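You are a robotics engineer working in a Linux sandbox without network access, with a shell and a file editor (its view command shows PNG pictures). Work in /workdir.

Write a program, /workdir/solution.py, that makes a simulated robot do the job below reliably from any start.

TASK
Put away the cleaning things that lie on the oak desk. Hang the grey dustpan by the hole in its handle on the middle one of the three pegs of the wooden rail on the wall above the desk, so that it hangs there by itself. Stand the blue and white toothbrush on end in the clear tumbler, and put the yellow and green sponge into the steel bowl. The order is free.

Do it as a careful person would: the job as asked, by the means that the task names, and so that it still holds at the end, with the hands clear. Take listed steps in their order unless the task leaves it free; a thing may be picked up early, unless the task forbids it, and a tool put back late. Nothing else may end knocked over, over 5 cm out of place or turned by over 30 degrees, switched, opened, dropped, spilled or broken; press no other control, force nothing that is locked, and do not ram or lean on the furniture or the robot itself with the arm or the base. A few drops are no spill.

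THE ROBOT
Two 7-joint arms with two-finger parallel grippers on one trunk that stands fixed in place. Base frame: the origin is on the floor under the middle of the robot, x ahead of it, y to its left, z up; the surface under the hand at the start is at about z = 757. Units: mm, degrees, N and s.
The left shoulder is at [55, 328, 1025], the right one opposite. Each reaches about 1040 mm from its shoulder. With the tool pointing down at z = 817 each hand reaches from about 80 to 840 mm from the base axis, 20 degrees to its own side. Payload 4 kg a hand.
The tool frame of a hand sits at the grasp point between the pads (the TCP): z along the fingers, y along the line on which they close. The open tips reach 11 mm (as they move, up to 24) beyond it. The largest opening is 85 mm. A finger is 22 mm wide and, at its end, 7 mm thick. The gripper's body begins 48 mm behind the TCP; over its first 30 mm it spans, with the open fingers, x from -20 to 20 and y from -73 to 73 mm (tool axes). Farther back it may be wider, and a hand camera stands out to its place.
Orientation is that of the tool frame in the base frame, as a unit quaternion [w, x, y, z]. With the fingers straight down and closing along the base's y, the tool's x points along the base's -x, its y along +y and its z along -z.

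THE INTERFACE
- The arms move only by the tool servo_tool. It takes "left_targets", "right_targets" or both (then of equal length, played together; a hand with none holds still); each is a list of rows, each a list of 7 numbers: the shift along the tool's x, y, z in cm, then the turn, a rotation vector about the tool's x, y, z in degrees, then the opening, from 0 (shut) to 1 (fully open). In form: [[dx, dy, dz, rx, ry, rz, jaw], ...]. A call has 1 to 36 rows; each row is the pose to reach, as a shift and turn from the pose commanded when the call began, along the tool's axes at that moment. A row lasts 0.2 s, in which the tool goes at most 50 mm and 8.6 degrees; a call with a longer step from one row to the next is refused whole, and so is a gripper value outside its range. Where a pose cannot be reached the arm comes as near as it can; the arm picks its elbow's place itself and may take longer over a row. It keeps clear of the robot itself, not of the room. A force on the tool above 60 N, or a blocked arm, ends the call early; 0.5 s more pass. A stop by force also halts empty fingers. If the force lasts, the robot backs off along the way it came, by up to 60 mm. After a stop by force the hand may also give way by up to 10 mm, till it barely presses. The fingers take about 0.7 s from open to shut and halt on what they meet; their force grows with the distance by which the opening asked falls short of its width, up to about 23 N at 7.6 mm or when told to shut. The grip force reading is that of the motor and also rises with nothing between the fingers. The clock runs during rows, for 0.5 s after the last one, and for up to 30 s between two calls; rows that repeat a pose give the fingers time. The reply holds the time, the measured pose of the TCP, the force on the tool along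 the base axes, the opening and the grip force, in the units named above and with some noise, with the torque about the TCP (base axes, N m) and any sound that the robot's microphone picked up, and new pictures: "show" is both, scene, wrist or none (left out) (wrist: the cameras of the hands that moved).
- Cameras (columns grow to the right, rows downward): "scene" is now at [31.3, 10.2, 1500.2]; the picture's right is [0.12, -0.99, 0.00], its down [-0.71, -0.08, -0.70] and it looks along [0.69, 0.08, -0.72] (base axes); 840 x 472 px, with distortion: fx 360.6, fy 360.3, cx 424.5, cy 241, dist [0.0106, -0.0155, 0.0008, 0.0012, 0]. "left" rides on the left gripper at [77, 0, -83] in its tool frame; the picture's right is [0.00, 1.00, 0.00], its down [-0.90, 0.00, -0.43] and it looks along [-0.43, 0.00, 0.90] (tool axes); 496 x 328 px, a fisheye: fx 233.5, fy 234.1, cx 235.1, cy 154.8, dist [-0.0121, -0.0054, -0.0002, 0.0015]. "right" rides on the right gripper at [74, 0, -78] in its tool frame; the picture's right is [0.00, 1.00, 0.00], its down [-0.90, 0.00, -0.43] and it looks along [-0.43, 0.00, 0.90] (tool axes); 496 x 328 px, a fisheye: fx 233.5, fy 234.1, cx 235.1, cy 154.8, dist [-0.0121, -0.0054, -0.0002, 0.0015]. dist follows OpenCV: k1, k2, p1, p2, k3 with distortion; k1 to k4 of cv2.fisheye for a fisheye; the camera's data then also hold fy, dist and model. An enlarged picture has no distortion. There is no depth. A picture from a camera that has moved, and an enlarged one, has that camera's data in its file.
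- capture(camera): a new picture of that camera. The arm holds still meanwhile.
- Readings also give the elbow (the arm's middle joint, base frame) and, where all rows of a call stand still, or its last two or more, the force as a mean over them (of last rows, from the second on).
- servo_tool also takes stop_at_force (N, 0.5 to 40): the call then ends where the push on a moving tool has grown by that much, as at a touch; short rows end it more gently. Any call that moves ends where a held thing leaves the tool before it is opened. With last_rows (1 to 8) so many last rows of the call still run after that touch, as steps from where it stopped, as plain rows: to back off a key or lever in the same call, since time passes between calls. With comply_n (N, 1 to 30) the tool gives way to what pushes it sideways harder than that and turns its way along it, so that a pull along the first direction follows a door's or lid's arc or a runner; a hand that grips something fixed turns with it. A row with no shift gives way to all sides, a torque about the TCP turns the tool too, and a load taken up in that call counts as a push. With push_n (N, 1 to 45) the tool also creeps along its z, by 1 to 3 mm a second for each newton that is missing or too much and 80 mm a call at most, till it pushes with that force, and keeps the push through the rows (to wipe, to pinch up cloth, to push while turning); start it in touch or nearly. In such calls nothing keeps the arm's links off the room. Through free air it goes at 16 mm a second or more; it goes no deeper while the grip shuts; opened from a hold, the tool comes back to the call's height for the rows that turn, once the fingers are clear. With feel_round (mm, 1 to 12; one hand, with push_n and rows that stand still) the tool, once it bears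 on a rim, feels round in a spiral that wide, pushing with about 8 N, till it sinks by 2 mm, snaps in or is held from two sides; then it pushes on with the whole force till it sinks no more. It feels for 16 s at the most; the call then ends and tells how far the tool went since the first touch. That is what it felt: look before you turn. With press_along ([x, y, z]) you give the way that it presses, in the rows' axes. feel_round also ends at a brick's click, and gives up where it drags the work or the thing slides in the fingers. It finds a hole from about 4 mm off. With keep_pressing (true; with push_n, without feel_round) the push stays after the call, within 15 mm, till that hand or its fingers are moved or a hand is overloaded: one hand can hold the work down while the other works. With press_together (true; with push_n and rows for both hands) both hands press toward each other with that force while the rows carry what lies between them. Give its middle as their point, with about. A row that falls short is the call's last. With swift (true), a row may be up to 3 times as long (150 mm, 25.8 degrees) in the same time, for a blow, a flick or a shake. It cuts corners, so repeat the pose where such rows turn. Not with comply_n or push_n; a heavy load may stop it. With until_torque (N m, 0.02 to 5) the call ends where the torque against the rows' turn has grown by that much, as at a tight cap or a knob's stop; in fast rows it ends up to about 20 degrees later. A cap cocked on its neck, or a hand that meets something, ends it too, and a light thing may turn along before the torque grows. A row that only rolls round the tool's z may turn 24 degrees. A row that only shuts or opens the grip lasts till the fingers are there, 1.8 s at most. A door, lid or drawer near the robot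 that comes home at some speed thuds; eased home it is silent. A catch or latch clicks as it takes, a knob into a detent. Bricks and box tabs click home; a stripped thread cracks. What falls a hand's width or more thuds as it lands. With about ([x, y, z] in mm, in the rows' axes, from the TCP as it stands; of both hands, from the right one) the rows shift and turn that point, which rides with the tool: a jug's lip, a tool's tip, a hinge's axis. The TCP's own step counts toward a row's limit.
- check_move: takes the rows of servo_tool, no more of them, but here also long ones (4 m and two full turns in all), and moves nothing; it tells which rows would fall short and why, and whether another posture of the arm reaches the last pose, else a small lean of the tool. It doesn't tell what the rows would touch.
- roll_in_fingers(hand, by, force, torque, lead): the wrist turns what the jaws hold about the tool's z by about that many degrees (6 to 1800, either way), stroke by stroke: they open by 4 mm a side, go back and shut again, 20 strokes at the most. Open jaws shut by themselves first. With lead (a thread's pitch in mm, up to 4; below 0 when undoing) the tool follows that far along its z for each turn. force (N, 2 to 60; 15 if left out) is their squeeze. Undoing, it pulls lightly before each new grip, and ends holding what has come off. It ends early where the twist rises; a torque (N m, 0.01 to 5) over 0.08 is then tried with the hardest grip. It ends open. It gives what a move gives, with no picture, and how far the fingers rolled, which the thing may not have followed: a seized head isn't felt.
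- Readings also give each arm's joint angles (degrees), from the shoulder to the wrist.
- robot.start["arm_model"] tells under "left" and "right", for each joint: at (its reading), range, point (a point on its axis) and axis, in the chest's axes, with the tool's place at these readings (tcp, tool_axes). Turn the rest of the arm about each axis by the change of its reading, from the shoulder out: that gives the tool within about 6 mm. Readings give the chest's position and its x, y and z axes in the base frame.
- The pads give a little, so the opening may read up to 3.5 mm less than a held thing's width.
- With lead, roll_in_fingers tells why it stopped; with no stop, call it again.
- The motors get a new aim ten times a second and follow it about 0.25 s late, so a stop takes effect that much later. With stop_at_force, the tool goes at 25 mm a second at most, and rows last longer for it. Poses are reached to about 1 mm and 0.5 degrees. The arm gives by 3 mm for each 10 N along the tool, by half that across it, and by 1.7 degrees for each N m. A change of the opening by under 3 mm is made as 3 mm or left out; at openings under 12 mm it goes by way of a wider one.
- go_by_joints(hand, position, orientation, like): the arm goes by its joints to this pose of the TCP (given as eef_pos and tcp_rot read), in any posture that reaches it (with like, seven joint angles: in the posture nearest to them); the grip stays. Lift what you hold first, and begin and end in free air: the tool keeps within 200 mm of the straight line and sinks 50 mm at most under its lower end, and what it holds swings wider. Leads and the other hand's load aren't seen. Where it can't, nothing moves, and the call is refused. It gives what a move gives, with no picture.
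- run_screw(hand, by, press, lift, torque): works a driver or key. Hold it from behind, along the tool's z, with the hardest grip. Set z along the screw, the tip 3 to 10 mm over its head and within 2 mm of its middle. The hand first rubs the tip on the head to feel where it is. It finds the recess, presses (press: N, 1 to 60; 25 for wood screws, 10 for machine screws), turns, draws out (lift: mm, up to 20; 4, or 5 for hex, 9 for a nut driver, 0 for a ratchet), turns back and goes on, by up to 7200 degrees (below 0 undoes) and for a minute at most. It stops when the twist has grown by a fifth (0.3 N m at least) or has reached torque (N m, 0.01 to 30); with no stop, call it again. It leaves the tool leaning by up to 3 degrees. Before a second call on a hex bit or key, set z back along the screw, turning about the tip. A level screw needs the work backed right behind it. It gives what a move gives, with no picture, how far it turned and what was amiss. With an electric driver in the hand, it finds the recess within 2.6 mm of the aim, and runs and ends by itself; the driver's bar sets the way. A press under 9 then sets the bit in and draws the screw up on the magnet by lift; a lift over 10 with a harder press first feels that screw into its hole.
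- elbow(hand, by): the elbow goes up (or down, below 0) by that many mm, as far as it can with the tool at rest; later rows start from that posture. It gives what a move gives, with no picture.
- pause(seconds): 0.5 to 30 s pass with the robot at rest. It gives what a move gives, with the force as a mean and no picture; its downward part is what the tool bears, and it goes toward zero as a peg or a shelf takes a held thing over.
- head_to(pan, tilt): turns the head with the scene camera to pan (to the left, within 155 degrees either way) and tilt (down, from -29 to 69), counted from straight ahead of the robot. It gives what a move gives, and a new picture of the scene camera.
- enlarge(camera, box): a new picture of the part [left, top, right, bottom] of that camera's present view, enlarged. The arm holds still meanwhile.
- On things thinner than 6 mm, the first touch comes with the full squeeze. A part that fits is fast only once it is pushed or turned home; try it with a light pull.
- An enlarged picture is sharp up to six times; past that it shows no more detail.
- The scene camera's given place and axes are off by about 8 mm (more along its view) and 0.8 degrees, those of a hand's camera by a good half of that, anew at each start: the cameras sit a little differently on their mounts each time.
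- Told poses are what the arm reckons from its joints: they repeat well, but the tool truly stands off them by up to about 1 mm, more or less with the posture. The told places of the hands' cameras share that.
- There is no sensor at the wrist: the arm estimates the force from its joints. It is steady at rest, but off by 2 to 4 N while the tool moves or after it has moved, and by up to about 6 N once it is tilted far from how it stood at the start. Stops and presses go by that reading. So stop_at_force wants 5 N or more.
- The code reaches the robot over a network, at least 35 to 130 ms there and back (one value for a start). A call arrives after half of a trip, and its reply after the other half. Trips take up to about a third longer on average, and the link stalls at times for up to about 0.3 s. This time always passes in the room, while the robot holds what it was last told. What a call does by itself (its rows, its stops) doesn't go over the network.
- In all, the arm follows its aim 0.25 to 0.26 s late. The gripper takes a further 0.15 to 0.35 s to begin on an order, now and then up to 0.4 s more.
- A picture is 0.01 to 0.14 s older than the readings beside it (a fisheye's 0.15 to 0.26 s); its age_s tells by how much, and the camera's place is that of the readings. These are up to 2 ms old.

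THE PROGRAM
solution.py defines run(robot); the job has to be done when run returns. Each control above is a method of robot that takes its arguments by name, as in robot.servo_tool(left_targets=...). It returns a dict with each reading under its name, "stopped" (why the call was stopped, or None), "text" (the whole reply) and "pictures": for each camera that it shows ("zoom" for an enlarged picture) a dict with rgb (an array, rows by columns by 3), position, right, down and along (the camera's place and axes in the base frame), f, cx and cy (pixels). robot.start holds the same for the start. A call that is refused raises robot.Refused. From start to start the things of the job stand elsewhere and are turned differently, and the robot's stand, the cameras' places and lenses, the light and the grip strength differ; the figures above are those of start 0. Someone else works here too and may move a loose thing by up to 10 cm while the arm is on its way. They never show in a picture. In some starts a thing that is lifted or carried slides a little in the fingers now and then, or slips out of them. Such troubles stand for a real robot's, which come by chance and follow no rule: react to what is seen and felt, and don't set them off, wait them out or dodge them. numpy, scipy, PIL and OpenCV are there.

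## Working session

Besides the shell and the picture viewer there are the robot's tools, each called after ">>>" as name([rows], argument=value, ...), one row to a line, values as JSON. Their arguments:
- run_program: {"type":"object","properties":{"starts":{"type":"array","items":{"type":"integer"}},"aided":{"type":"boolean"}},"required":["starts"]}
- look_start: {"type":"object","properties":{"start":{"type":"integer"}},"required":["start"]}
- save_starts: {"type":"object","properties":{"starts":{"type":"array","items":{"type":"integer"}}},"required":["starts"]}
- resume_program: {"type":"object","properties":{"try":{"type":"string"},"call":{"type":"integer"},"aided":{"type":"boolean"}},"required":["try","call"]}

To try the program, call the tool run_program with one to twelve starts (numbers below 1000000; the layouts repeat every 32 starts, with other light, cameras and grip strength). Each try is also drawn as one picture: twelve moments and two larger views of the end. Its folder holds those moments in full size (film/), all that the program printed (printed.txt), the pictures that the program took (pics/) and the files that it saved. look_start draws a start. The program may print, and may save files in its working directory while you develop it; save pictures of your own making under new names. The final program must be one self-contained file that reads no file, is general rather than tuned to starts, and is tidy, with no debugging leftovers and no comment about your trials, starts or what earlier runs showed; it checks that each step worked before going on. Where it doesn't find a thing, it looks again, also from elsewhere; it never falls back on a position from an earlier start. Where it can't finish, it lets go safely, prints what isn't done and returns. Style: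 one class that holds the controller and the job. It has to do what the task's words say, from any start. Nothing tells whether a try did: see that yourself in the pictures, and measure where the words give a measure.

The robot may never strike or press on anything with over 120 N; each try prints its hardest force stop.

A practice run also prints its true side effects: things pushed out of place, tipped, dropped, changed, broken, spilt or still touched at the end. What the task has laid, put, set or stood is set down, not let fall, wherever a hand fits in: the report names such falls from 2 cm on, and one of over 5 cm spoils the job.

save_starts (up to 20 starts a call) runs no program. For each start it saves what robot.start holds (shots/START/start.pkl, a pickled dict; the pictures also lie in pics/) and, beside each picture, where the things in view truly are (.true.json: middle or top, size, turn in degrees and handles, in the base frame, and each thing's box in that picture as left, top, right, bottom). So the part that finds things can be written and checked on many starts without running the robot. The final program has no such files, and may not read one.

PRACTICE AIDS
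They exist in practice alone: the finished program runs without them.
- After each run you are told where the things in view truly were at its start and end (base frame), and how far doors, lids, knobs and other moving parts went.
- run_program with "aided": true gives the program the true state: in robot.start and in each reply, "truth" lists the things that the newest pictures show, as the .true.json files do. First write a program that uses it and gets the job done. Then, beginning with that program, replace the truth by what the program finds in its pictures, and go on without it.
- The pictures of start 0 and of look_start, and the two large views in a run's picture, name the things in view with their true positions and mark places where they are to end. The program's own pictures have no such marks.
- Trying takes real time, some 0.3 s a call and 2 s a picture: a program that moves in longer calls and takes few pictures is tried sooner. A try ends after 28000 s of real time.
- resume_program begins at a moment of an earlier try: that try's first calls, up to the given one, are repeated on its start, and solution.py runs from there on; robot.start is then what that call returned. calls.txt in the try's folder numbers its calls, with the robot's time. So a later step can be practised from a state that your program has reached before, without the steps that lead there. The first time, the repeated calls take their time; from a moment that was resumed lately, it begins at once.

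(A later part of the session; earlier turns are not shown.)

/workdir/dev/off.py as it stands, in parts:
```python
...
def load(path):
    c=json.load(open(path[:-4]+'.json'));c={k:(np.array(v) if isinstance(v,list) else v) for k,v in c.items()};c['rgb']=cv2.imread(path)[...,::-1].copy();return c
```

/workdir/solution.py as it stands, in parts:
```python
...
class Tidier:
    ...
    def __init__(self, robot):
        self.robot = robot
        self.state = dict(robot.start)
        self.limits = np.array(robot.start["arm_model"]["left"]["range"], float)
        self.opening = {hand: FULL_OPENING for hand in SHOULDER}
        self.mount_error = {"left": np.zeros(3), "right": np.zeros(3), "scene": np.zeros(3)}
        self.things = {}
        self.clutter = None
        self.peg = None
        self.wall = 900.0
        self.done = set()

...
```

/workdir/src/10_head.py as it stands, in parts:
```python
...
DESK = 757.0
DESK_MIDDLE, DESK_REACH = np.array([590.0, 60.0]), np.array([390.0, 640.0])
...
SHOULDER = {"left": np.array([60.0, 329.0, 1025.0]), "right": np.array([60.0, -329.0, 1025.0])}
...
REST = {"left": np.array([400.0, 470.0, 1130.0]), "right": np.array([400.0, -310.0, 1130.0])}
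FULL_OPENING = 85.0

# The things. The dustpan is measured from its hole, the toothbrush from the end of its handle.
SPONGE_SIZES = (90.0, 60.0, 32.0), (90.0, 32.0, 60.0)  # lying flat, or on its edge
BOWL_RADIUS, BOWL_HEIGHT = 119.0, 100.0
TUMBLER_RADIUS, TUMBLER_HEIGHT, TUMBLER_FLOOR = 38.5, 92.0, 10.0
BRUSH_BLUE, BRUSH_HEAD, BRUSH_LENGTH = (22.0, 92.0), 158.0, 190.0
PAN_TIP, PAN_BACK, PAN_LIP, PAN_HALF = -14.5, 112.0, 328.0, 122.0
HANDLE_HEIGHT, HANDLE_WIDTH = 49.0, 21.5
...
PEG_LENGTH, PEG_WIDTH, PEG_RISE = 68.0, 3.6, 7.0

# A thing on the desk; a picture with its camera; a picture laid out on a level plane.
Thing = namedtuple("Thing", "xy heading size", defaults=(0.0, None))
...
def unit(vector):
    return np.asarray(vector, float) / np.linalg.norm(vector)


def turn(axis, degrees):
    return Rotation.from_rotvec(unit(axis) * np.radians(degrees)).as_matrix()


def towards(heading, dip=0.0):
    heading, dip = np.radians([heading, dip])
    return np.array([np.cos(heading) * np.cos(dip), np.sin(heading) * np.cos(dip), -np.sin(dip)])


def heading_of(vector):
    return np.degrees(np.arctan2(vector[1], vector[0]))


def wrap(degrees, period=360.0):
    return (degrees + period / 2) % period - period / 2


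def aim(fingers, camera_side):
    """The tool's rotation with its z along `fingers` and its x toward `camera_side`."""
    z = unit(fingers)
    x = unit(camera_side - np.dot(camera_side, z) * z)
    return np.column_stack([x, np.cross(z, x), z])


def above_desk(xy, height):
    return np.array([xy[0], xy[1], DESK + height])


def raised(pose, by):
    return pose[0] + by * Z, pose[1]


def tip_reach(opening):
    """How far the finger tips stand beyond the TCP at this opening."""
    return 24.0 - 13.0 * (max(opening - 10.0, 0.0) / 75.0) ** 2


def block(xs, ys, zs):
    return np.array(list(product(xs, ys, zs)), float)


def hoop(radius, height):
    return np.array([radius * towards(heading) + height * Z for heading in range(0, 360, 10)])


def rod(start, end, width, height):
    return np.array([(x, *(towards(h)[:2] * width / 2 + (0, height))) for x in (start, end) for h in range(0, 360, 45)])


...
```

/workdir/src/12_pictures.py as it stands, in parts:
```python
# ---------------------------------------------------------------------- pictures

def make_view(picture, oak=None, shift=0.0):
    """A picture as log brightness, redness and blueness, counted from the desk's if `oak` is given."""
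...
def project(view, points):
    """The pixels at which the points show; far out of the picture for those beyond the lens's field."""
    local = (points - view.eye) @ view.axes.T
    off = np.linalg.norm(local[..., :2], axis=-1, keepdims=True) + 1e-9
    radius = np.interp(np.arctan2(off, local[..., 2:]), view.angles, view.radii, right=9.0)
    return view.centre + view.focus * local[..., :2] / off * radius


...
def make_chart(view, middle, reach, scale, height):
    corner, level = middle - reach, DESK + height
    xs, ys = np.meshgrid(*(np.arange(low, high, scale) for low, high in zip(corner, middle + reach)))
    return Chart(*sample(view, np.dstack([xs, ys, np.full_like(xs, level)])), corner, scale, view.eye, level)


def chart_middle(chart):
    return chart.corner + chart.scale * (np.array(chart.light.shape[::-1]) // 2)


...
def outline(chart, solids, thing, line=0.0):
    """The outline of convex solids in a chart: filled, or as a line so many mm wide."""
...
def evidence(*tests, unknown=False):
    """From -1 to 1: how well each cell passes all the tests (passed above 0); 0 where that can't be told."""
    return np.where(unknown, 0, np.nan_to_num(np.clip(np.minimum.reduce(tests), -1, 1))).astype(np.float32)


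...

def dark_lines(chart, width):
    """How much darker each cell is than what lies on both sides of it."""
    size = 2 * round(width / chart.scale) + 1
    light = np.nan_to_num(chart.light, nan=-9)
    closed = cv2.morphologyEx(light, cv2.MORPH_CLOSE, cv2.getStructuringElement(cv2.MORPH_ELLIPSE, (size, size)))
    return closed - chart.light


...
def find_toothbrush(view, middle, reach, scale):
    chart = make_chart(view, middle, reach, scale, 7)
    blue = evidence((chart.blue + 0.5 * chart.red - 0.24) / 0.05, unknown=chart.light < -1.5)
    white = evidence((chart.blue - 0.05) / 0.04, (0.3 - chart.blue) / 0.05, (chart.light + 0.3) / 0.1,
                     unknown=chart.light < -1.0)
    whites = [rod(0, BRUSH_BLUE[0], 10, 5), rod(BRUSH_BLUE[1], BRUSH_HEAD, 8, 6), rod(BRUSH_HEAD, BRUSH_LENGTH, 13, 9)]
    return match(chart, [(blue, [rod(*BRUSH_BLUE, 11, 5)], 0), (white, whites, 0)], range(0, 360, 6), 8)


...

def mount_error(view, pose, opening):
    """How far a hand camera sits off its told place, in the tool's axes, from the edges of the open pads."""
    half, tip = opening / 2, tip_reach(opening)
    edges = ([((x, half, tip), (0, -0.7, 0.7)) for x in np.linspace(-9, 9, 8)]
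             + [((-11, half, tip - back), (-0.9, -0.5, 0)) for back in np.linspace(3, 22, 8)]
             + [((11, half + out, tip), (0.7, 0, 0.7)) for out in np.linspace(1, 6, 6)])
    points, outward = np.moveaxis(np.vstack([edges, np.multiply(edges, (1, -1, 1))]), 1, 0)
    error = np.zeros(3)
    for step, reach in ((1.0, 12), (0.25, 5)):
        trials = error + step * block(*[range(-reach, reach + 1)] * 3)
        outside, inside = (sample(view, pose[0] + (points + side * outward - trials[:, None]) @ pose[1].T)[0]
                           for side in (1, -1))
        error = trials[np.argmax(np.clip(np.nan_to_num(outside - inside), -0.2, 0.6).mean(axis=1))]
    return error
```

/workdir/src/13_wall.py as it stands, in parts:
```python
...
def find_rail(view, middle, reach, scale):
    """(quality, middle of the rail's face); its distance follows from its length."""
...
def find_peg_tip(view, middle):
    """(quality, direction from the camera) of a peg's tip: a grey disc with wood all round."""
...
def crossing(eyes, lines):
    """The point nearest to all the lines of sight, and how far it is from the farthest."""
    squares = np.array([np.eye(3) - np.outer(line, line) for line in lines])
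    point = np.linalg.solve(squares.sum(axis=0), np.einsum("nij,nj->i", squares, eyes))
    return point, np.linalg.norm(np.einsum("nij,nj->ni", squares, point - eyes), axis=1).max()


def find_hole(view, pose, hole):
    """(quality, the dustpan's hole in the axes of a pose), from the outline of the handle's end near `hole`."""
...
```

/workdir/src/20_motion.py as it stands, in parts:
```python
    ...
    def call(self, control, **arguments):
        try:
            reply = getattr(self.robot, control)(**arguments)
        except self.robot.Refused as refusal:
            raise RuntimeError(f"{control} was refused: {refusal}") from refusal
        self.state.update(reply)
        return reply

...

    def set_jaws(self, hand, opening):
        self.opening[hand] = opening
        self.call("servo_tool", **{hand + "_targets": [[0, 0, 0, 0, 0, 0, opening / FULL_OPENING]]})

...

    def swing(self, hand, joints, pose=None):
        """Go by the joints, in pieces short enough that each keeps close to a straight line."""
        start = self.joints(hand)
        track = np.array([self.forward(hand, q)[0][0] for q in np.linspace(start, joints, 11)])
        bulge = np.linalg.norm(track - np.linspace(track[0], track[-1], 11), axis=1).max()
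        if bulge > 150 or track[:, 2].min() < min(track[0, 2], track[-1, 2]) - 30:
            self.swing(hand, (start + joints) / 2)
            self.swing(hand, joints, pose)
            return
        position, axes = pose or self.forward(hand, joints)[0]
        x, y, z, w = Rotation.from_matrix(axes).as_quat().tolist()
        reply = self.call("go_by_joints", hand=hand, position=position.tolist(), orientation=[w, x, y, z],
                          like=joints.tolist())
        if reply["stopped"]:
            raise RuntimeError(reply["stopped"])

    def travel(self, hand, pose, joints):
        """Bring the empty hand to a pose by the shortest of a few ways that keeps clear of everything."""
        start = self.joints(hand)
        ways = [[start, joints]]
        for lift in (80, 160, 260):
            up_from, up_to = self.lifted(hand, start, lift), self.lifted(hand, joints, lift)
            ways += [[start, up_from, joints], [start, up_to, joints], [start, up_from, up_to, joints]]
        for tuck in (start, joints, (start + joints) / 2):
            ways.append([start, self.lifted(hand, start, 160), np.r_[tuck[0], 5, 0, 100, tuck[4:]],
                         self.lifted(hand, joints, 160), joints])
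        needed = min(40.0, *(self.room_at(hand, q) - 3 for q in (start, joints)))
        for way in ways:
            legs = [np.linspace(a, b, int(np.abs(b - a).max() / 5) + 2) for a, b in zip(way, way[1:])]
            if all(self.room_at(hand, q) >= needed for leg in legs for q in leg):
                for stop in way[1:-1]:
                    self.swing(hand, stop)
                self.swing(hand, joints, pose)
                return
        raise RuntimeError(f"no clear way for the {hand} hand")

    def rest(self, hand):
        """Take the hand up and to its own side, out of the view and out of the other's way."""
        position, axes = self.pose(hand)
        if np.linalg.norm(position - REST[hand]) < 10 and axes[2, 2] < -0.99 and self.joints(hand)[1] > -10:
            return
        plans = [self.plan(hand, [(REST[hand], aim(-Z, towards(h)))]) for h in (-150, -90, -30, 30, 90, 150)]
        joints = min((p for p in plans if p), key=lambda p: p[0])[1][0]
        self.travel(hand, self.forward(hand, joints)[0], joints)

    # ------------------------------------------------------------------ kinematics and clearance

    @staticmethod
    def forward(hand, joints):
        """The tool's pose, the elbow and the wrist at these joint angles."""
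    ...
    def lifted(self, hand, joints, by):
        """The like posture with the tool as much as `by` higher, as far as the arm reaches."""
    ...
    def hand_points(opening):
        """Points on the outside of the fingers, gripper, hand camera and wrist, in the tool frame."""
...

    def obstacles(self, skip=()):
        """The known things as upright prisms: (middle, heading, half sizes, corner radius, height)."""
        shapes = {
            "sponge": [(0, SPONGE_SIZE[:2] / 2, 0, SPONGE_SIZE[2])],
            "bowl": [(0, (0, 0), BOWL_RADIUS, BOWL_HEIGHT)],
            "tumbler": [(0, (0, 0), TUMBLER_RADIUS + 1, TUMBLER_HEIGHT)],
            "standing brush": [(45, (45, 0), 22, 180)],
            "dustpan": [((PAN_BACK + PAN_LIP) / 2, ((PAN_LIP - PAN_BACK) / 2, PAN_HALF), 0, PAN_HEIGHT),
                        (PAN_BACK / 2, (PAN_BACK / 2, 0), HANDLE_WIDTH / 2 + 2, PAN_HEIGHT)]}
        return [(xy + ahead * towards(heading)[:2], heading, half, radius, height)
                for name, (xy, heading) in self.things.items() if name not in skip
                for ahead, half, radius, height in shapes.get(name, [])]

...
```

View /workdir/dev/v.png

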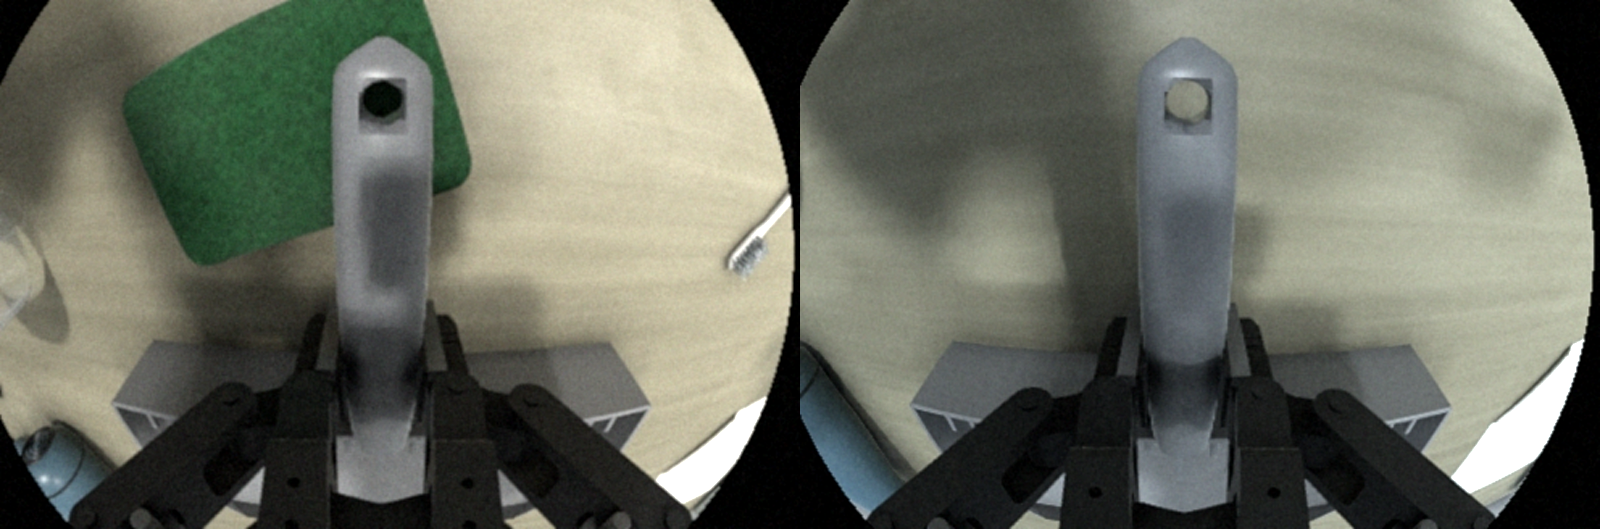

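```bash
cd /workdir && python3 - <<'E'
p='src/10_head.py'; s=open(p).read()
s=s.replace('''FULL_OPENING = 85.0
''','''FULL_OPENING = 85.0
HAND_CAMERA = np.array([75.0, 0.0, -80.0])
HOVER = 60.0  # how far over its grasp a hand stops to look
ROUNDS = 10
''')
s=s.replace('''def tip_reach(''','''def moved(pose, along):
    """The pose shifted along its own axes."""
    return pose[0] + pose[1] @ along, pose[1]


def bend(pose, other):
    """The turn from one pose to another, as a rotation vector in the first one's axes."""
    return Rotation.from_matrix(pose[1].T @ other[1]).as_rotvec(degrees=True)


def steps(poses, step, spin):
    """Poses along a way through the given ones, at most `step` and `spin` apart, and closer at both ends."""
    turns = [bend(a, b) for a, b in zip(poses, poses[1:])]
    lengths = [max(np.linalg.norm(b[0] - a[0]) / step, np.linalg.norm(t) / spin, 1e-6)
               for a, b, t in zip(poses, poses[1:], turns)]
    pace = np.ones(int(np.ceil(sum(lengths))) + 2)
    pace[[0, -1]] = 0.5
    path = []
    for mark in np.interp(np.cumsum(pace) / pace.sum(), np.cumsum([0, *lengths]) / sum(lengths), range(len(poses))):
        i = min(int(mark), len(turns) - 1)
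        path.append((poses[i][0] + (mark - i) * (poses[i + 1][0] - poses[i][0]),
                     poses[i][1] @ Rotation.from_rotvec((mark - i) * turns[i], degrees=True).as_matrix()))
    return path


def tip_reach(''')
s+='''
# Where a thing is taken, and the points that it then takes up in the tool's axes.
BRUSH_GRIP, PAN_GRIP = 115.0, 76.0
BRUSH_FOOT = np.array([-BRUSH_GRIP, 0.0, 20.0])
NO_LOAD = np.empty((0, 3))
SPONGE_LOAD = block((-50, 0, 50), (-30, 30), (24,))
BRUSH_LOAD = BRUSH_FOOT + block(np.linspace(0, BRUSH_LENGTH, 9), (0,), (0,))
PAN_LOAD = (PAN_GRIP, 0, HANDLE_HEIGHT) - np.vstack([
    block((PAN_BACK, PAN_LIP), np.linspace(-PAN_HALF, PAN_HALF, 15), (2,)),
    block(np.linspace(PAN_BACK, PAN_LIP, 13), (-PAN_HALF, PAN_HALF), (2,)),
    block((PAN_BACK, PAN_BACK + 48), np.linspace(-PAN_HALF, PAN_HALF, 9), (55,)),
    block(np.linspace(PAN_TIP, PAN_BACK, 7), (-10, 10), (HANDLE_HEIGHT - 7,))])

'''
open(p,'w').write(s)

p='src/12_pictures.py'; s=open(p).read()
s=s.replace('''def chart_middle(''','''def oak_tint(picture):
    """The redness and blueness that the bare desk has for this camera."""
    chart = make_chart(make_view(picture), DESK_MIDDLE, 0.75 * DESK_REACH, 10, 0)
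    lit = chart.light > np.log(30)
    return np.array([np.median(chart.red[lit]), np.median(chart.blue[lit])])


def chart_middle(''')
s=s.replace('''def dark_lines(''','''def blueness(chart):
    return evidence((chart.blue + 0.5 * chart.red - 0.24) / 0.05, unknown=chart.light < -1.5)


def dark_lines(''')
s=s.replace('''    blue = evidence((chart.blue + 0.5 * chart.red - 0.24) / 0.05, unknown=chart.light < -1.5)
    white''','''    white''').replace("[(blue, [rod(*BRUSH_BLUE","[(blueness(chart), [rod(*BRUSH_BLUE")
s=s.replace('''def mount_error(''','''def area_within(view, signs_of, vessel, radius, height):
    """How many square mm of some colour show within the outline of an upright vessel."""
    chart = make_chart(view, vessel.xy, np.full(2, radius + height), 1.0, height / 2)
    inside = outline(chart, [np.vstack([hoop(radius, 0), hoop(radius, height)])], vessel)
    return inside[signs_of(chart) > 0].sum()


def mount_error(''')
open(p,'w').write(s)

p='src/20_motion.py'; s=open(p).read()
a=s.index('    def set_jaws'); b=s.index('    def swing')
s=s[:a]+'''    def holds(self, hand):
        return self.width(hand) > max(5, self.opening[hand]) and self.state[hand + "_grasp_force"] > 2.5

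    def set_jaws(self, hand, opening):
        if opening != self.opening[hand]:
            self.opening[hand] = opening
            self.call("servo_tool", **{hand + "_targets": [[0, 0, 0, 0, 0, 0, opening / FULL_OPENING]]})

    def glide(self, hand, *poses, step=25.0, spin=5.0, touch=None):
        """Go straight through the poses. With `touch` (N): True if it met something on the way."""
        path = steps([self.pose(hand), *poses], step, spin)
        guard = {} if touch is None else {"stop_at_force": touch}
        for first in range(0, len(path), 36):
            here = self.pose(hand)
            rows = [[*((pose[0] - here[0]) @ here[1] / 10), *bend(here, pose), self.opening[hand] / FULL_OPENING]
                    for pose in path[first:first + 36]]
            stopped = self.call("servo_tool", **{hand + "_targets": np.round(rows, 4).tolist()}, **guard)["stopped"]
            if stopped and touch is not None and "force" in stopped:
                return True
            if stopped:
                raise RuntimeError(stopped)
        if np.linalg.norm(self.pose(hand)[0] - poses[-1][0]) > 8:
            raise RuntimeError(f"the {hand} hand fell short of its aim")
        return False

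'''+s[b:]
a=s.index('    def travel'); b=s.index('    def rest')
s=s[:a]+'''    def travel(self, hand, pose, joints):
        """Bring a hand to a pose by the shortest of a few ways that keeps clear of everything."""
        start = self.joints(hand)
        ways = [[start, joints]]
        for lift in (80, 160, 260):
            up_from, up_to = self.lifted(hand, start, lift), self.lifted(hand, joints, lift)
            ways += [[start, up_from, joints], [start, up_to, joints], [start, up_from, up_to, joints]]
        for tuck in (start, joints, (start + joints) / 2):
            ways.append([start, self.lifted(hand, start, 160), np.r_[tuck[0], 5, 0, 100, tuck[4:]],
                         self.lifted(hand, joints, 160), joints])
        needed = np.minimum(self.clearances(hand, start), self.clearances(hand, joints)).clip(max=38) - 3
        for way in ways:
            legs = [np.linspace(a, b, int(np.abs(b - a).max() / 4) + 2) for a, b in zip(way, way[1:])]
            if all((self.clearances(hand, q) >= needed).all() for leg in legs for q in leg):
                for stop in way[1:-1]:
                    self.swing(hand, stop)
                self.swing(hand, joints, pose)
                return
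        raise RuntimeError(f"no clear way for the {hand} hand")

    def reach(self, hands, poses, **posture):
        """Bring the hand that gets there most easily to one of the poses; the other one rests."""
        plans = [(self.plan(hand, [pose], **posture), hand, pose) for hand in hands for pose in poses]
        if not any(plan for plan, _, _ in plans):
            raise RuntimeError("the place is out of reach")
        plan, hand, pose = min((option for option in plans if option[0]), key=lambda option: option[0][0])
        self.rest(OTHER[hand])
        self.travel(hand, pose, plan[1][0])
        return hand

'''+s[b:]
s=s.replace('''        plans = [self.plan(hand, [(REST[hand], aim(-Z, towards(h)))]) for h in (-150, -90, -30, 30, 90, 150)]
''','''        plans = [self.plan(hand, [pose]) for pose in looking_down(REST[hand])]
''')
a=s.index('    def obstacles')
s=s[:a]+'''    def gaps(self, points, skip=()):
        """For each known thing, taken as upright prisms, the distance of each point from it."""
        gaps = [self.wall - points[:, 0]]
        for name, thing in self.things.items():
            if name in skip:
                continue
            local = (points[:, :2] - thing.xy) @ turn(Z, thing.heading)[:2, :2]
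            prisms = [(0, *np.divide(thing.size, (2, 2, 1)), 0)] if thing.size else PRISMS[name]
            for ahead, half_length, half_width, height, rounding in prisms:
                off = np.abs(local - (ahead, 0)) - (half_length, half_width)
                beside = np.linalg.norm(off.clip(min=0), axis=1) + off.max(axis=1).clip(max=0) - rounding
                over = points[:, 2] - DESK - height
                gaps.append(np.where((beside > 0) & (over > 0), np.hypot(beside, over), np.maximum(beside, over)))
        return np.array(gaps)

    def swept(self, poses, opening, load=NO_LOAD):
        """The points that a hand and its load take up at these poses."""
        shape = np.vstack([self.hand_points(opening), load])
        return np.vstack([position + shape @ axes.T for position, axes in poses])

    def clutter_gap(self, points):
        """The least distance of the low ones among the points from what else lies on the desk."""
        return self.clutter.query(points[points[:, 2] < DESK + 38, :2])[0].min(initial=100.0)

    def clearances(self, hand, joints):
        """Room in passing: from each thing, from low clutter, and from tall things and the wall at the desk's end."""
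        pose, elbow, wrist = self.forward(hand, joints)
        points = self.swept([pose], self.opening[hand], self.load[hand])
        over_corner = np.maximum(points[:, 1] + 300, points[:, 2] - DESK - 290).min()
        side_wall = min(points[:, 1].min(), elbow[1] - 50, wrist[1] - 50) + 500
        return np.r_[self.gaps(points).min(axis=1), points[:, 2].min() - DESK - 60, over_corner, side_wall]

'''
open(p,'w').write(s)

p='src/10_head.py'; s=open(p).read()
s=s.replace('''FULL_OPENING = 85.0
''','''OTHER = {"left": "right", "right": "left"}
FULL_OPENING = 85.0
''')
s=s.replace('''def raised(''','''def looking_down(position):
    return [(position, aim(-Z, towards(heading))) for heading in range(0, 360, 30)]


def raised(''')
s=s.replace('''# A thing on the desk;''','''# What a hand has to keep clear of: (middle ahead, half length, half width, height, rounding).
PRISMS = {"bowl": [(0, 0, 0, BOWL_HEIGHT, BOWL_RADIUS)],
          "tumbler": [(0, 0, 0, TUMBLER_HEIGHT, TUMBLER_RADIUS + 1)],
          "toothbrush": [(BRUSH_LENGTH / 2, BRUSH_LENGTH / 2, 0, 17, 7)],
          "standing toothbrush": [(45, 45, 0, 180, 25)],
          "dustpan": [((PAN_BACK + PAN_LIP) / 2, (PAN_LIP - PAN_BACK) / 2, PAN_HALF, 64, 0),
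                      (PAN_BACK / 2, PAN_BACK / 2, 0, 62, HANDLE_WIDTH / 2 + 2)]}

# A thing on the desk;''')
open(p,'w').write(s)
E
cat > src/14_searches.py <<'E'

# How to look for a thing: its middle lies `ahead` of its place; chart scale and least quality from afar and near by.
Search = namedtuple("Search", "find ahead far_scale far_quality near_scale near_quality")
SEARCHES = {"sponge": Search(find_sponge, 0, 3.0, 0.75, 1.5, 0.6),
            "toothbrush": Search(find_toothbrush, 95, 2.5, 0.35, 1.2, 0.35),
            "dustpan": Search(find_dustpan, 100, 3.0, 0.62, 1.5, 0.4),
            "tumbler": Search(find_tumbler, 0, 1.5, 0.58, 1.0, 0.5),
            "bowl": Search(find_bowl, 0, 3.0, 0.7, 2.0, 0.4)}

E
cat > src/15_init.py <<'E'

class Tidier:
    """The controller and the job. A step that goes wrong raises RuntimeError and is begun anew."""

    def __init__(self, robot):
        self.robot = robot
        self.state = dict(robot.start)
        self.limits = np.array(robot.start["arm_model"]["left"]["range"], float)
        self.opening = dict.fromkeys(SHOULDER, FULL_OPENING)
        self.load = dict.fromkeys(SHOULDER, NO_LOAD)
        self.taken_from = {}
        pictures = robot.start["pictures"]
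        self.oak = {camera: oak_tint(picture) for camera, picture in pictures.items()}
        self.lens = {hand: (make_view(pictures[hand]), self.pose(hand)) for hand in SHOULDER}
        self.mount = {hand: mount_error(*self.lens[hand], self.width(hand)) for hand in SHOULDER}
        self.head_error = None
        self.things = {}
        self.clutter = None
        self.wall = 900.0
        self.peg_tip = None
        self.done = set()

E
cat > src/30_looking.py <<'E'
    # ------------------------------------------------------------------ looking

    def view(self, camera, picture):
        if camera == "scene":
            return make_view(picture, self.oak[camera], 0.0 if self.head_error is None else self.head_error)
        return make_view(picture, self.oak[camera], self.pose(camera)[1] @ self.mount[camera])

    def look(self, camera):
        return self.view(camera, self.call("capture", camera=camera)["pictures"][camera])

    def glance(self, pan=5, tilt=52):
        return self.view("scene", self.call("head_to", pan=pan, tilt=tilt)["pictures"]["scene"])

    def zoom(self, hand, point, half=65):
        """An enlarged view of a point from a hand's camera."""
        view, first_pose = self.lens[hand]
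        position, axes = self.pose(hand)
        pixel = project(view, moved(first_pose, (point - position) @ axes)[0])
        middle = np.clip(pixel, half, np.subtract(view.tint.shape[1::-1], half)).astype(int)
        box = np.r_[middle - half, middle + half].tolist()
        return self.view(hand, self.call("enlarge", camera=hand, box=box)["pictures"]["zoom"])

    def spot(self, view, name):
        """Look for a thing all over the desk; True if it is found."""
        search = SEARCHES[name]
        quality, thing = search.find(view, DESK_MIDDLE, DESK_REACH, search.far_scale)
        if quality >= search.far_quality:
            self.things[name] = thing
        return quality >= search.far_quality

    def locate(self, camera, name):
        """Look for a thing round the place where it was last seen."""
        search, last = SEARCHES[name], self.things[name]
        middle = last.xy + search.ahead * towards(last.heading)[:2]
        quality, thing = search.find(self.look(camera), middle, np.full(2, 150 + search.ahead), search.near_scale)
        if quality < search.near_quality:
            raise RuntimeError(f"the {name} isn't where it was")
        self.things[name] = thing
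        return thing

    def survey(self, *wanted):
        """With the hands out of the view, find the things and the clutter; search on for wanted ones that hide."""
        for hand in SHOULDER:
            self.rest(hand)
        view = self.glance()
        seen = [name for name in SEARCHES if name not in self.done and self.spot(view, name)]
        chart = make_chart(view, DESK_MIDDLE, DESK_REACH, 5, 0)
        bare = (np.hypot(chart.red, chart.blue) < 0.09) & (chart.light > -1.2)
        cells = np.c_[chart.corner + chart.scale * np.argwhere(~bare)[:, ::-1], np.full((~bare).sum(), DESK)]
        for share in np.linspace(0, 0.25, 11):
            sighted = cells + share * (view.eye - cells)
            cells = cells[(self.gaps(sighted)[1:] > 12).all(axis=0)]
        self.clutter = KDTree(cells[:, :2])
        for name in wanted:
            if name not in seen:
                self.search(name)

    def search(self, name):
        """Look for a thing with the head turned aside, then with the hands from above."""
        if any(self.spot(self.glance(pan, 58), name) for pan in (30, -20)):
            return
        for x, y in product((420, 620), (400, 150, -100)):
            hand = self.reach(["left" if y > 0 else "right"], looking_down(above_desk((x, y), 300)))
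            if self.spot(self.look(hand), name):
                return
        raise RuntimeError(f"the {name} isn't to be seen")

    def align_head(self):
        """Learn how far the head's camera is off, from where it and a hand's camera see the tumbler."""
        self.survey("tumbler")
        hand = self.reach(SHOULDER, looking_down(above_desk(self.things["tumbler"].xy, 210)))
        by_hand = self.locate(hand, "tumbler")
        self.rest(hand)
        self.glance()
        error = by_hand.xy - self.locate("scene", "tumbler").xy
        if np.linalg.norm(error) > 45:
            raise RuntimeError("head and hand don't agree on the tumbler")
        self.head_error = np.r_[error, 0]

    def find_peg(self):
        """Find the rail with the head, then the middle peg's tip with the right hand's camera from both sides."""
        for pan in (-12, -35, 12, 35):
            quality, rail = find_rail(self.glance(pan, 20), np.array([1000.0, 0.0, 1250.0]), (900, 400), 1.5)
            if quality > 0.7:
                break
        else:
            raise RuntimeError("the rail isn't to be seen")
        self.wall = rail[0]
        outward = -PEG_LENGTH * PEG_AXES[:, 2]
        self.reach(["right"], [moved((rail + outward, PEG_AXES), (-45, 0, -90))], flips=[True], swivels=[-15])
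        quality, rail = find_rail(self.look("right"), rail, (300, 110), 0.7)
        if quality < 0.7:
            raise RuntimeError("the hand's camera doesn't find the rail")
        self.wall = rail[0]
        eyes, lines = [], []
        for side in (-24, 24):
            self.glide("right", moved((rail + outward, PEG_AXES), (-HAND_CAMERA[0], side, -20)))
            self.call("pause", seconds=0.5)
            view = self.zoom("right", rail + outward)
            quality, line = find_peg_tip(view, rail + outward)
            if quality < 0.55:
                raise RuntimeError("the middle peg isn't to be seen")
            eyes.append(view.eye)
            lines.append(line)
        tip, miss = crossing(np.array(eyes), lines)
        self.glide("right", moved((tip, PEG_AXES), (-HAND_CAMERA[0], 0, -90)))
        if miss > 1.2 or np.linalg.norm(tip - rail - outward) > 15:
            raise RuntimeError("the two views don't agree on the peg")
        self.peg_tip = tip

E
cat > src/40_job.py <<'E'
    # ------------------------------------------------------------------ taking and letting go

    def approach(self, name, grasps, opening, hands, **posture):
        """Bring a hand over a thing, following it till it lies where expected: (hand, pose of the grasp)."""
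        looking = None
        for _ in range(6):
            options = []
            for hand, (rank, grasp) in product(hands, enumerate(grasps(self.things[name]))):
                plan = self.plan(hand, [raised(grasp, HOVER), grasp], **posture)
                points = self.swept([raised(grasp, HOVER / 2), grasp], opening)
                room = self.gaps(points, [name]).min()
                if plan and room > 3:
                    tightness = max(0, 15 - room) + max(0, 8 - self.clutter_gap(points))
                    options.append((plan[0] + 10 * rank + 25 * tightness, hand, grasp, plan[1][0]))
            if not options:
                raise RuntimeError(f"no hand can get at the {name}")
            _, hand, grasp, joints = min(options, key=lambda option: option[0])
            here, hover = self.pose(hand), raised(grasp, HOVER)
            if hand == looking and np.linalg.norm(here[0] - hover[0]) < 15 and np.linalg.norm(bend(here, hover)) < 10:
                self.taken_from[hand] = grasp, joints
                self.set_jaws(hand, opening)
                return hand, grasp
            self.rest(OTHER[hand])
            self.set_jaws(hand, FULL_OPENING)
            self.travel(hand, hover, joints)
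            self.locate(hand, name)
            looking = hand
        raise RuntimeError(f"the {name} doesn't stay in its place")

    def descend(self, hand, pose):
        """Come down on a pose from straight above; nothing may be in the way."""
        self.glide(hand, raised(pose, 45))
        if self.glide(hand, pose, touch=9) and self.pose(hand)[0][2] > pose[0][2] + 4:
            raise RuntimeError("something is in the fingers' way")

    def grip(self, hand, name, opening, widths, load):
        self.set_jaws(hand, opening)
        if not (self.holds(hand) and widths[0] < self.width(hand) < widths[1]):
            self.set_jaws(hand, min(self.width(hand) + 25, FULL_OPENING))
            raise RuntimeError(f"the fingers missed the {name}")
        self.load[hand] = load
        del self.things[name]

    def release(self, hand, opening, away):
        """Open, and draw the hand back along its own axes."""
        self.set_jaws(hand, opening)
        self.load[hand] = NO_LOAD
        self.glide(hand, moved(self.pose(hand), away))

    def let_go(self, hand):
        """Set down what the hand still holds where it was taken, and bring the hand clear."""
        if self.holds(hand):
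            grasp, joints = self.taken_from[hand]
            if np.linalg.norm(self.pose(hand)[0] - grasp[0]) > HOVER:
                self.travel(hand, raised(grasp, HOVER), joints)
            self.glide(hand, raised(grasp, -2), touch=6)
            self.set_jaws(hand, min(self.width(hand) + 25, FULL_OPENING))
        self.load[hand] = NO_LOAD
        here = self.pose(hand)
        if here[0][2] < DESK + 75:
            self.glide(hand, raised(here, HOVER))
        self.rest(hand)
        self.set_jaws(hand, FULL_OPENING)

    # ------------------------------------------------------------------ the sponge

    def stow_sponge(self):
        def grasps(sponge):
            return [(above_desk(sponge.xy + shift * towards(sponge.heading)[:2], sponge.size[2] - 8),
                     aim(-Z, towards(sponge.heading + side))) for shift in (0, -15, 15) for side in (0, 180)]

        self.survey("sponge", "bowl")
        bowl = self.things["bowl"]
        if np.linalg.norm(self.things["sponge"].xy - bowl.xy) < BOWL_RADIUS - 40:
            return
        hands = [hand for hand in SHOULDER if self.plan(hand, looking_down(above_desk(bowl.xy, 190))[6:7])]
        hand, grasp = self.approach("sponge", grasps, FULL_OPENING, hands)
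        width = self.things["sponge"].size[1]
        self.descend(hand, grasp)
        self.grip(hand, "sponge", 0.72 * width, (0.6 * width, width), SPONGE_LOAD)
        self.glide(hand, raised(grasp, HOVER + 20))
        self.reach([hand], looking_down(above_desk(bowl.xy, 190)))
        for _ in range(4):
            axes = self.pose(hand)[1]
            over = above_desk(self.locate(hand, "bowl").xy - 10 * axes[:2, 0], 160), axes
            if np.linalg.norm(over[0] - self.pose(hand)[0]) < 10:
                break
            self.glide(hand, over)
        self.glide(hand, raised(over, -35))
        floor = raised(over, grasp[0][2] - over[0][2])
        self.glide(hand, floor, touch=6)
        if self.pose(hand)[0][2] > floor[0][2] + 20:
            self.glide(hand, over)
            raise RuntimeError("the sponge met something above the bowl's floor")
        self.release(hand, 75, (0, 0, self.pose(hand)[0][2] - over[0][2] - 20))
        if area_within(self.look(hand), sponginess, self.things["bowl"], BOWL_RADIUS - 40, 40) < 1500:
            raise RuntimeError("the sponge isn't in the bowl")

    # ------------------------------------------------------------------ the toothbrush

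    @staticmethod
    def upright(tumbler, axes, height):
        """The pose that holds the toothbrush, leaning a little, with its foot so high over the tumbler's place."""
        ahead = unit(axes[:2, 2])
        return above_desk(tumbler.xy - 8 * ahead, height) - axes @ BRUSH_FOOT, axes

    def plan_upright(self, hand):
        """(cost, tool axes, joint angles) for the best side from which to lower the toothbrush, or None."""
        options = []
        for heading in range(-135, 136, 15):
            axes = aim(towards(heading, 17), Z)
            poses = [self.upright(self.things["tumbler"], axes, height) for height in (120, 60, TUMBLER_FLOOR)]
            plan = self.plan(hand, [*poses, moved(poses[-1], (30, 0, -70))])
            room = self.gaps(self.swept(poses, 40), ["tumbler"]).min()
            if plan and room > 10 and abs(heading) > 40:
                options.append((plan[0] + 5 * max(0, 40 - room), axes, plan[1][0]))
        return min(options, key=lambda option: option[0], default=None)

    def stand_toothbrush(self):
        def grasps(brush):
            return [(above_desk(brush.xy + BRUSH_GRIP * towards(brush.heading)[:2], 26),
                     aim(-Z, towards(brush.heading)))]

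        self.survey("toothbrush", "tumbler")
        hand, grasp = self.approach("toothbrush", grasps, 28, [hand for hand in SHOULDER if self.plan_upright(hand)])
        self.descend(hand, raised(grasp, 8))
        if not self.glide(hand, raised(grasp, -9), touch=8):
            raise RuntimeError("the fingers didn't feel the desk")
        self.glide(hand, raised(self.pose(hand), 2.2))
        self.grip(hand, "toothbrush", 0, (7, 17), BRUSH_LOAD)
        self.glide(hand, raised(grasp, HOVER), step=15)
        plan = self.plan_upright(hand)
        if not plan:
            raise RuntimeError("the hand can't get at the tumbler")
        _, axes, joints = plan
        self.travel(hand, self.upright(self.things["tumbler"], axes, 120), joints)
        tumbler = self.locate("scene", "tumbler")
        over, inside, floor = (self.upright(tumbler, axes, height) for height in (120, 105, TUMBLER_FLOOR - 6))
        self.glide(hand, over, inside)
        self.glide(hand, floor, touch=5)
        if self.pose(hand)[0][2] > floor[0][2] + 40:
            self.glide(hand, over)
            raise RuntimeError("the toothbrush met something above the tumbler's floor")
        self.release(hand, 40, (30, 0, -70))
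        self.things["standing toothbrush"] = Thing(tumbler.xy, heading_of(axes[:, 2]))
        self.reach([hand], looking_down(above_desk(tumbler.xy, 260)))
        views = [self.look(hand)]
        self.rest(hand)
        views.append(self.glance())
        if min(area_within(view, blueness, tumbler, TUMBLER_RADIUS, TUMBLER_HEIGHT) for view in views) < 80:
            del self.things["standing toothbrush"]
            raise RuntimeError("the toothbrush isn't in the tumbler")

    # ------------------------------------------------------------------ the dustpan

    @staticmethod
    def handle_grasp(pan):
        along = towards(pan.heading)
        return above_desk(pan.xy + PAN_GRIP * along[:2], HANDLE_HEIGHT - 1), aim(-Z, -along)

    def on_peg(self, hole, depth):
        """The pose that holds the hole, given in the tool's axes, in line with the peg and so far past its tip."""
        axes = PEG_AXES @ turn(Y, np.degrees(np.arctan2(hole[2] - self.hole_level, hole[0])))
        return self.peg_tip + depth * PEG_AXES[:, 2] - axes @ hole, axes

    def lift_path(self, grasp):
        """The way from the desk to the peg.

        The fingers can't hold the dustpan level, so it is first rolled up onto its side, one edge on the desk.
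        """
        along = -grasp[1][:, 0]

        def rolled(angle, height):
            return above_desk(grasp[0], height), turn(along, angle) @ grasp[1]

        roll = [rolled(angle, np.dot((HANDLE_HEIGHT - 1, PAN_HALF), towards(angle)[:2]) + min(3, angle / 3))
                for angle in range(0, 66, 5)]
        hanging = above_desk(grasp[0] + 20 * along, 380), aim(towards(heading_of(along) + 80, 15), Z)
        front = moved((self.peg_tip, PEG_AXES), (-PAN_GRIP, 0, -70))
        between = (hanging[0] + front[0]) / 2 * (1, 1, 0) + (0, 30, front[0][2] + 15), aim(towards(45, 10), Z)
        return roll, [rolled(80, 250), hanging, between, front]

    def liftable(self, pan, spare=0):
        """Can the right hand take the dustpan from there to the peg?"""
        grasp = self.handle_grasp(pan)
        if np.linalg.norm(grasp[0] - SHOULDER["right"]) > 735 - spare or not -35 < pan.heading < 20:
            return False
        roll, carry = self.lift_path(grasp)
        return bool(self.plan("right", [raised(grasp, HOVER), grasp], **PAN_POSTURE)) and self.gaps(
            self.swept(steps(roll + carry[:-1], 25, 8), HANDLE_WIDTH, PAN_LOAD), ["dustpan"]).min() > 8 + spare / 2

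    def take_handle(self, hand, grasps, **posture):
        _, grasp = self.approach("dustpan", grasps, 55, [hand], **posture)
        pan = self.things["dustpan"]
        self.descend(hand, grasp)
        self.grip(hand, "dustpan", 0, (18, 27), PAN_LOAD)
        return pan

    def drag_dustpan(self):
        """With the left hand, draw the dustpan over bare desk to the nearest place where it can be lifted."""
        pan = self.take_handle("left", lambda pan: [self.handle_grasp(pan)])
        grasp = self.pose("left")

        def room(poses):
            points = self.swept(poses, HANDLE_WIDTH, PAN_LOAD)
            return np.r_[self.gaps(points).min(axis=1), self.clutter_gap(points)]

        needed = room([grasp]).clip(max=17) - 3
        places = [Thing(grasp[0][:2] + shift - PAN_GRIP * towards(heading)[:2], heading)
                  for shift in block(range(-260, 161, 20), range(-360, 121, 20), [0])[:, :2]
                  for heading in (0, -10, 10, -20, -30)]
        places.sort(key=lambda place: np.linalg.norm(place.xy - pan.xy) + 2 * abs(wrap(place.heading - pan.heading)))
        for place in places:
            goal = raised(self.handle_grasp(place), 1)
            if (room([goal]) >= needed).all() and self.liftable(place, 15):
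                way = steps([grasp, goal], 12, 3)
                if (room(way) >= needed).all() and self.plan("left", way, flips=[self.joints("left")[5] < 0]):
                    break
        else:
            raise RuntimeError("there is no free place to draw the dustpan to")
        try:
            if self.glide("left", goal, touch=12):
                raise RuntimeError("the dustpan caught on something")
        finally:
            self.release("left", 55, (0, 0, -HOVER))
            self.things["dustpan"] = place

    def see_hole(self):
        """Where the hole sits in the tool's axes, from a view of the handle's end against the rail."""
        hole = np.array([PAN_GRIP, 0, self.hole_level])
        for _ in range(5):
            pose = self.on_peg(hole, -32)
            eye, end = moved(pose, HAND_CAMERA)[0], moved(pose, hole + 6 * X)[0]
            foot = self.peg_tip + PEG_LENGTH * PEG_AXES[:, 2]
            behind = eye + (end - eye) * (foot[0] - eye[0]) / (end[0] - eye[0])
            self.glide("right", raised(pose, foot[2] - behind[2]))
            quality, found = self.measure_hole(hole)
            if quality > 0.75:
                return found
            hole = found if quality > 0.35 else hole - 12 * X
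        raise RuntimeError("the dustpan's hole isn't to be seen")

    def measure_hole(self, hole):
        pose = self.pose("right")
        return find_hole(self.zoom("right", moved(pose, hole)[0]), pose, hole)

    def thread_dustpan(self):
        """Put the hole over the peg, and make sure that it is on it."""
        for _ in range(3):
            hole = self.see_hole()
            self.glide("right", self.on_peg(hole, -26), self.on_peg(hole, -20), step=10)
            self.glide("right", self.on_peg(hole, -17), self.on_peg(hole, 34), step=5, touch=7)
            quality, found = self.measure_hole(hole)
            off = (moved(self.pose("right"), found)[0] - self.peg_tip) @ PEG_AXES
            if quality > 0.55 and np.hypot(off[0], off[1]) < 5 and off[2] > 20:
                return found
            self.glide("right", self.on_peg(hole, -32), step=8)
        raise RuntimeError("the hole didn't go over the peg")

    def hang_dustpan(self):
        if self.peg_tip is None:
            self.find_peg()
        self.survey("dustpan")
        if not self.liftable(self.things["dustpan"], 5):
            self.drag_dustpan()
        self.take_handle("right", lambda pan: [self.handle_grasp(pan)] if self.liftable(pan) else [], **PAN_POSTURE)
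        quality, hole = self.measure_hole(PAN_GRIP * X)
        self.hole_level = hole[2] if quality > 0.25 else 0.0
        roll, carry = self.lift_path(self.pose("right"))
        try:
            self.glide("right", *roll[1:], spin=3)
            self.glide("right", *carry)
            hole = self.thread_dustpan()
        except RuntimeError:
            if self.holds("right"):
                path = roll + carry
                nearest = np.argmin([np.linalg.norm(pose[0] - self.pose("right")[0]) for pose in path])
                self.glide("right", *[raised(pose, 4) for pose in path[nearest::-1]], spin=3)
            raise
        hung = raised(self.pose("right"), -2)
        self.glide("right", hung)
        self.release("right", 55, (0, 0, -80))
        self.wall = self.peg_tip[0] - 20
        self.call("pause", seconds=2)
        if find_hole(self.zoom("right", moved(hung, hole)[0]), hung, hole)[0] < 0.5:
            raise RuntimeError("the dustpan doesn't hang on the peg")

    # ------------------------------------------------------------------ the job

    def attempt(self, step):
        """Run a step; after trouble, clear the hands. True if it worked."""
        try:
            step()
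            return True
        except RuntimeError as trouble:
            print(f"{step.__name__}: {trouble}")
        for hand in SHOULDER:
            try:
                self.let_go(hand)
            except RuntimeError as trouble:
                print(f"letting go with the {hand} hand: {trouble}")
        return False

    def work(self):
        jobs = {"sponge": self.stow_sponge, "dustpan": self.hang_dustpan, "toothbrush": self.stand_toothbrush}
        for _ in range(ROUNDS):
            if self.head_error is None and not self.attempt(self.align_head):
                continue
            for name, job in jobs.items():
                if name not in self.done and self.attempt(job):
                    self.done.add(name)
        for hand in SHOULDER:
            self.attempt(lambda: self.rest(hand))
        left = [name for name in jobs if name not in self.done]
        print(f"Not put away: {', '.join(left)}." if left else "All three things are put away.")

E
cat > src/90_run.py <<'E'

def run(robot):
    Tidier(robot).work()
E
python3 - <<'E'
p='/workdir/src/10_head.py'; s=open(p).read()
s=s.replace('''# Where a thing is taken,''','''PEG_AXES = aim(towards(0, PEG_RISE), Z)  # z runs along a peg toward the wall
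PAN_POSTURE = {"flips": [True], "swivels": [-30]}  # leaves the right wrist room to roll the dustpan up

# Where a thing is taken,''')
open(p,'w').write(s)
p='/workdir/src/15_init.py'; s=open(p).read()
s=s.replace("        self.done = set()","        self.hole_level = 0.0\n        self.done = set()")
open(p,'w').write(s)
E
cat src/[0-9]*.py > /tmp/s.py && python3 -m py_compile /tmp/s.py && wc -l /tmp/s.py; python3 -m pyflakes /tmp/s.py 2>&1 | head
```

```text
1129 /tmp/s.py
python3.13: No module named pyflakes
```

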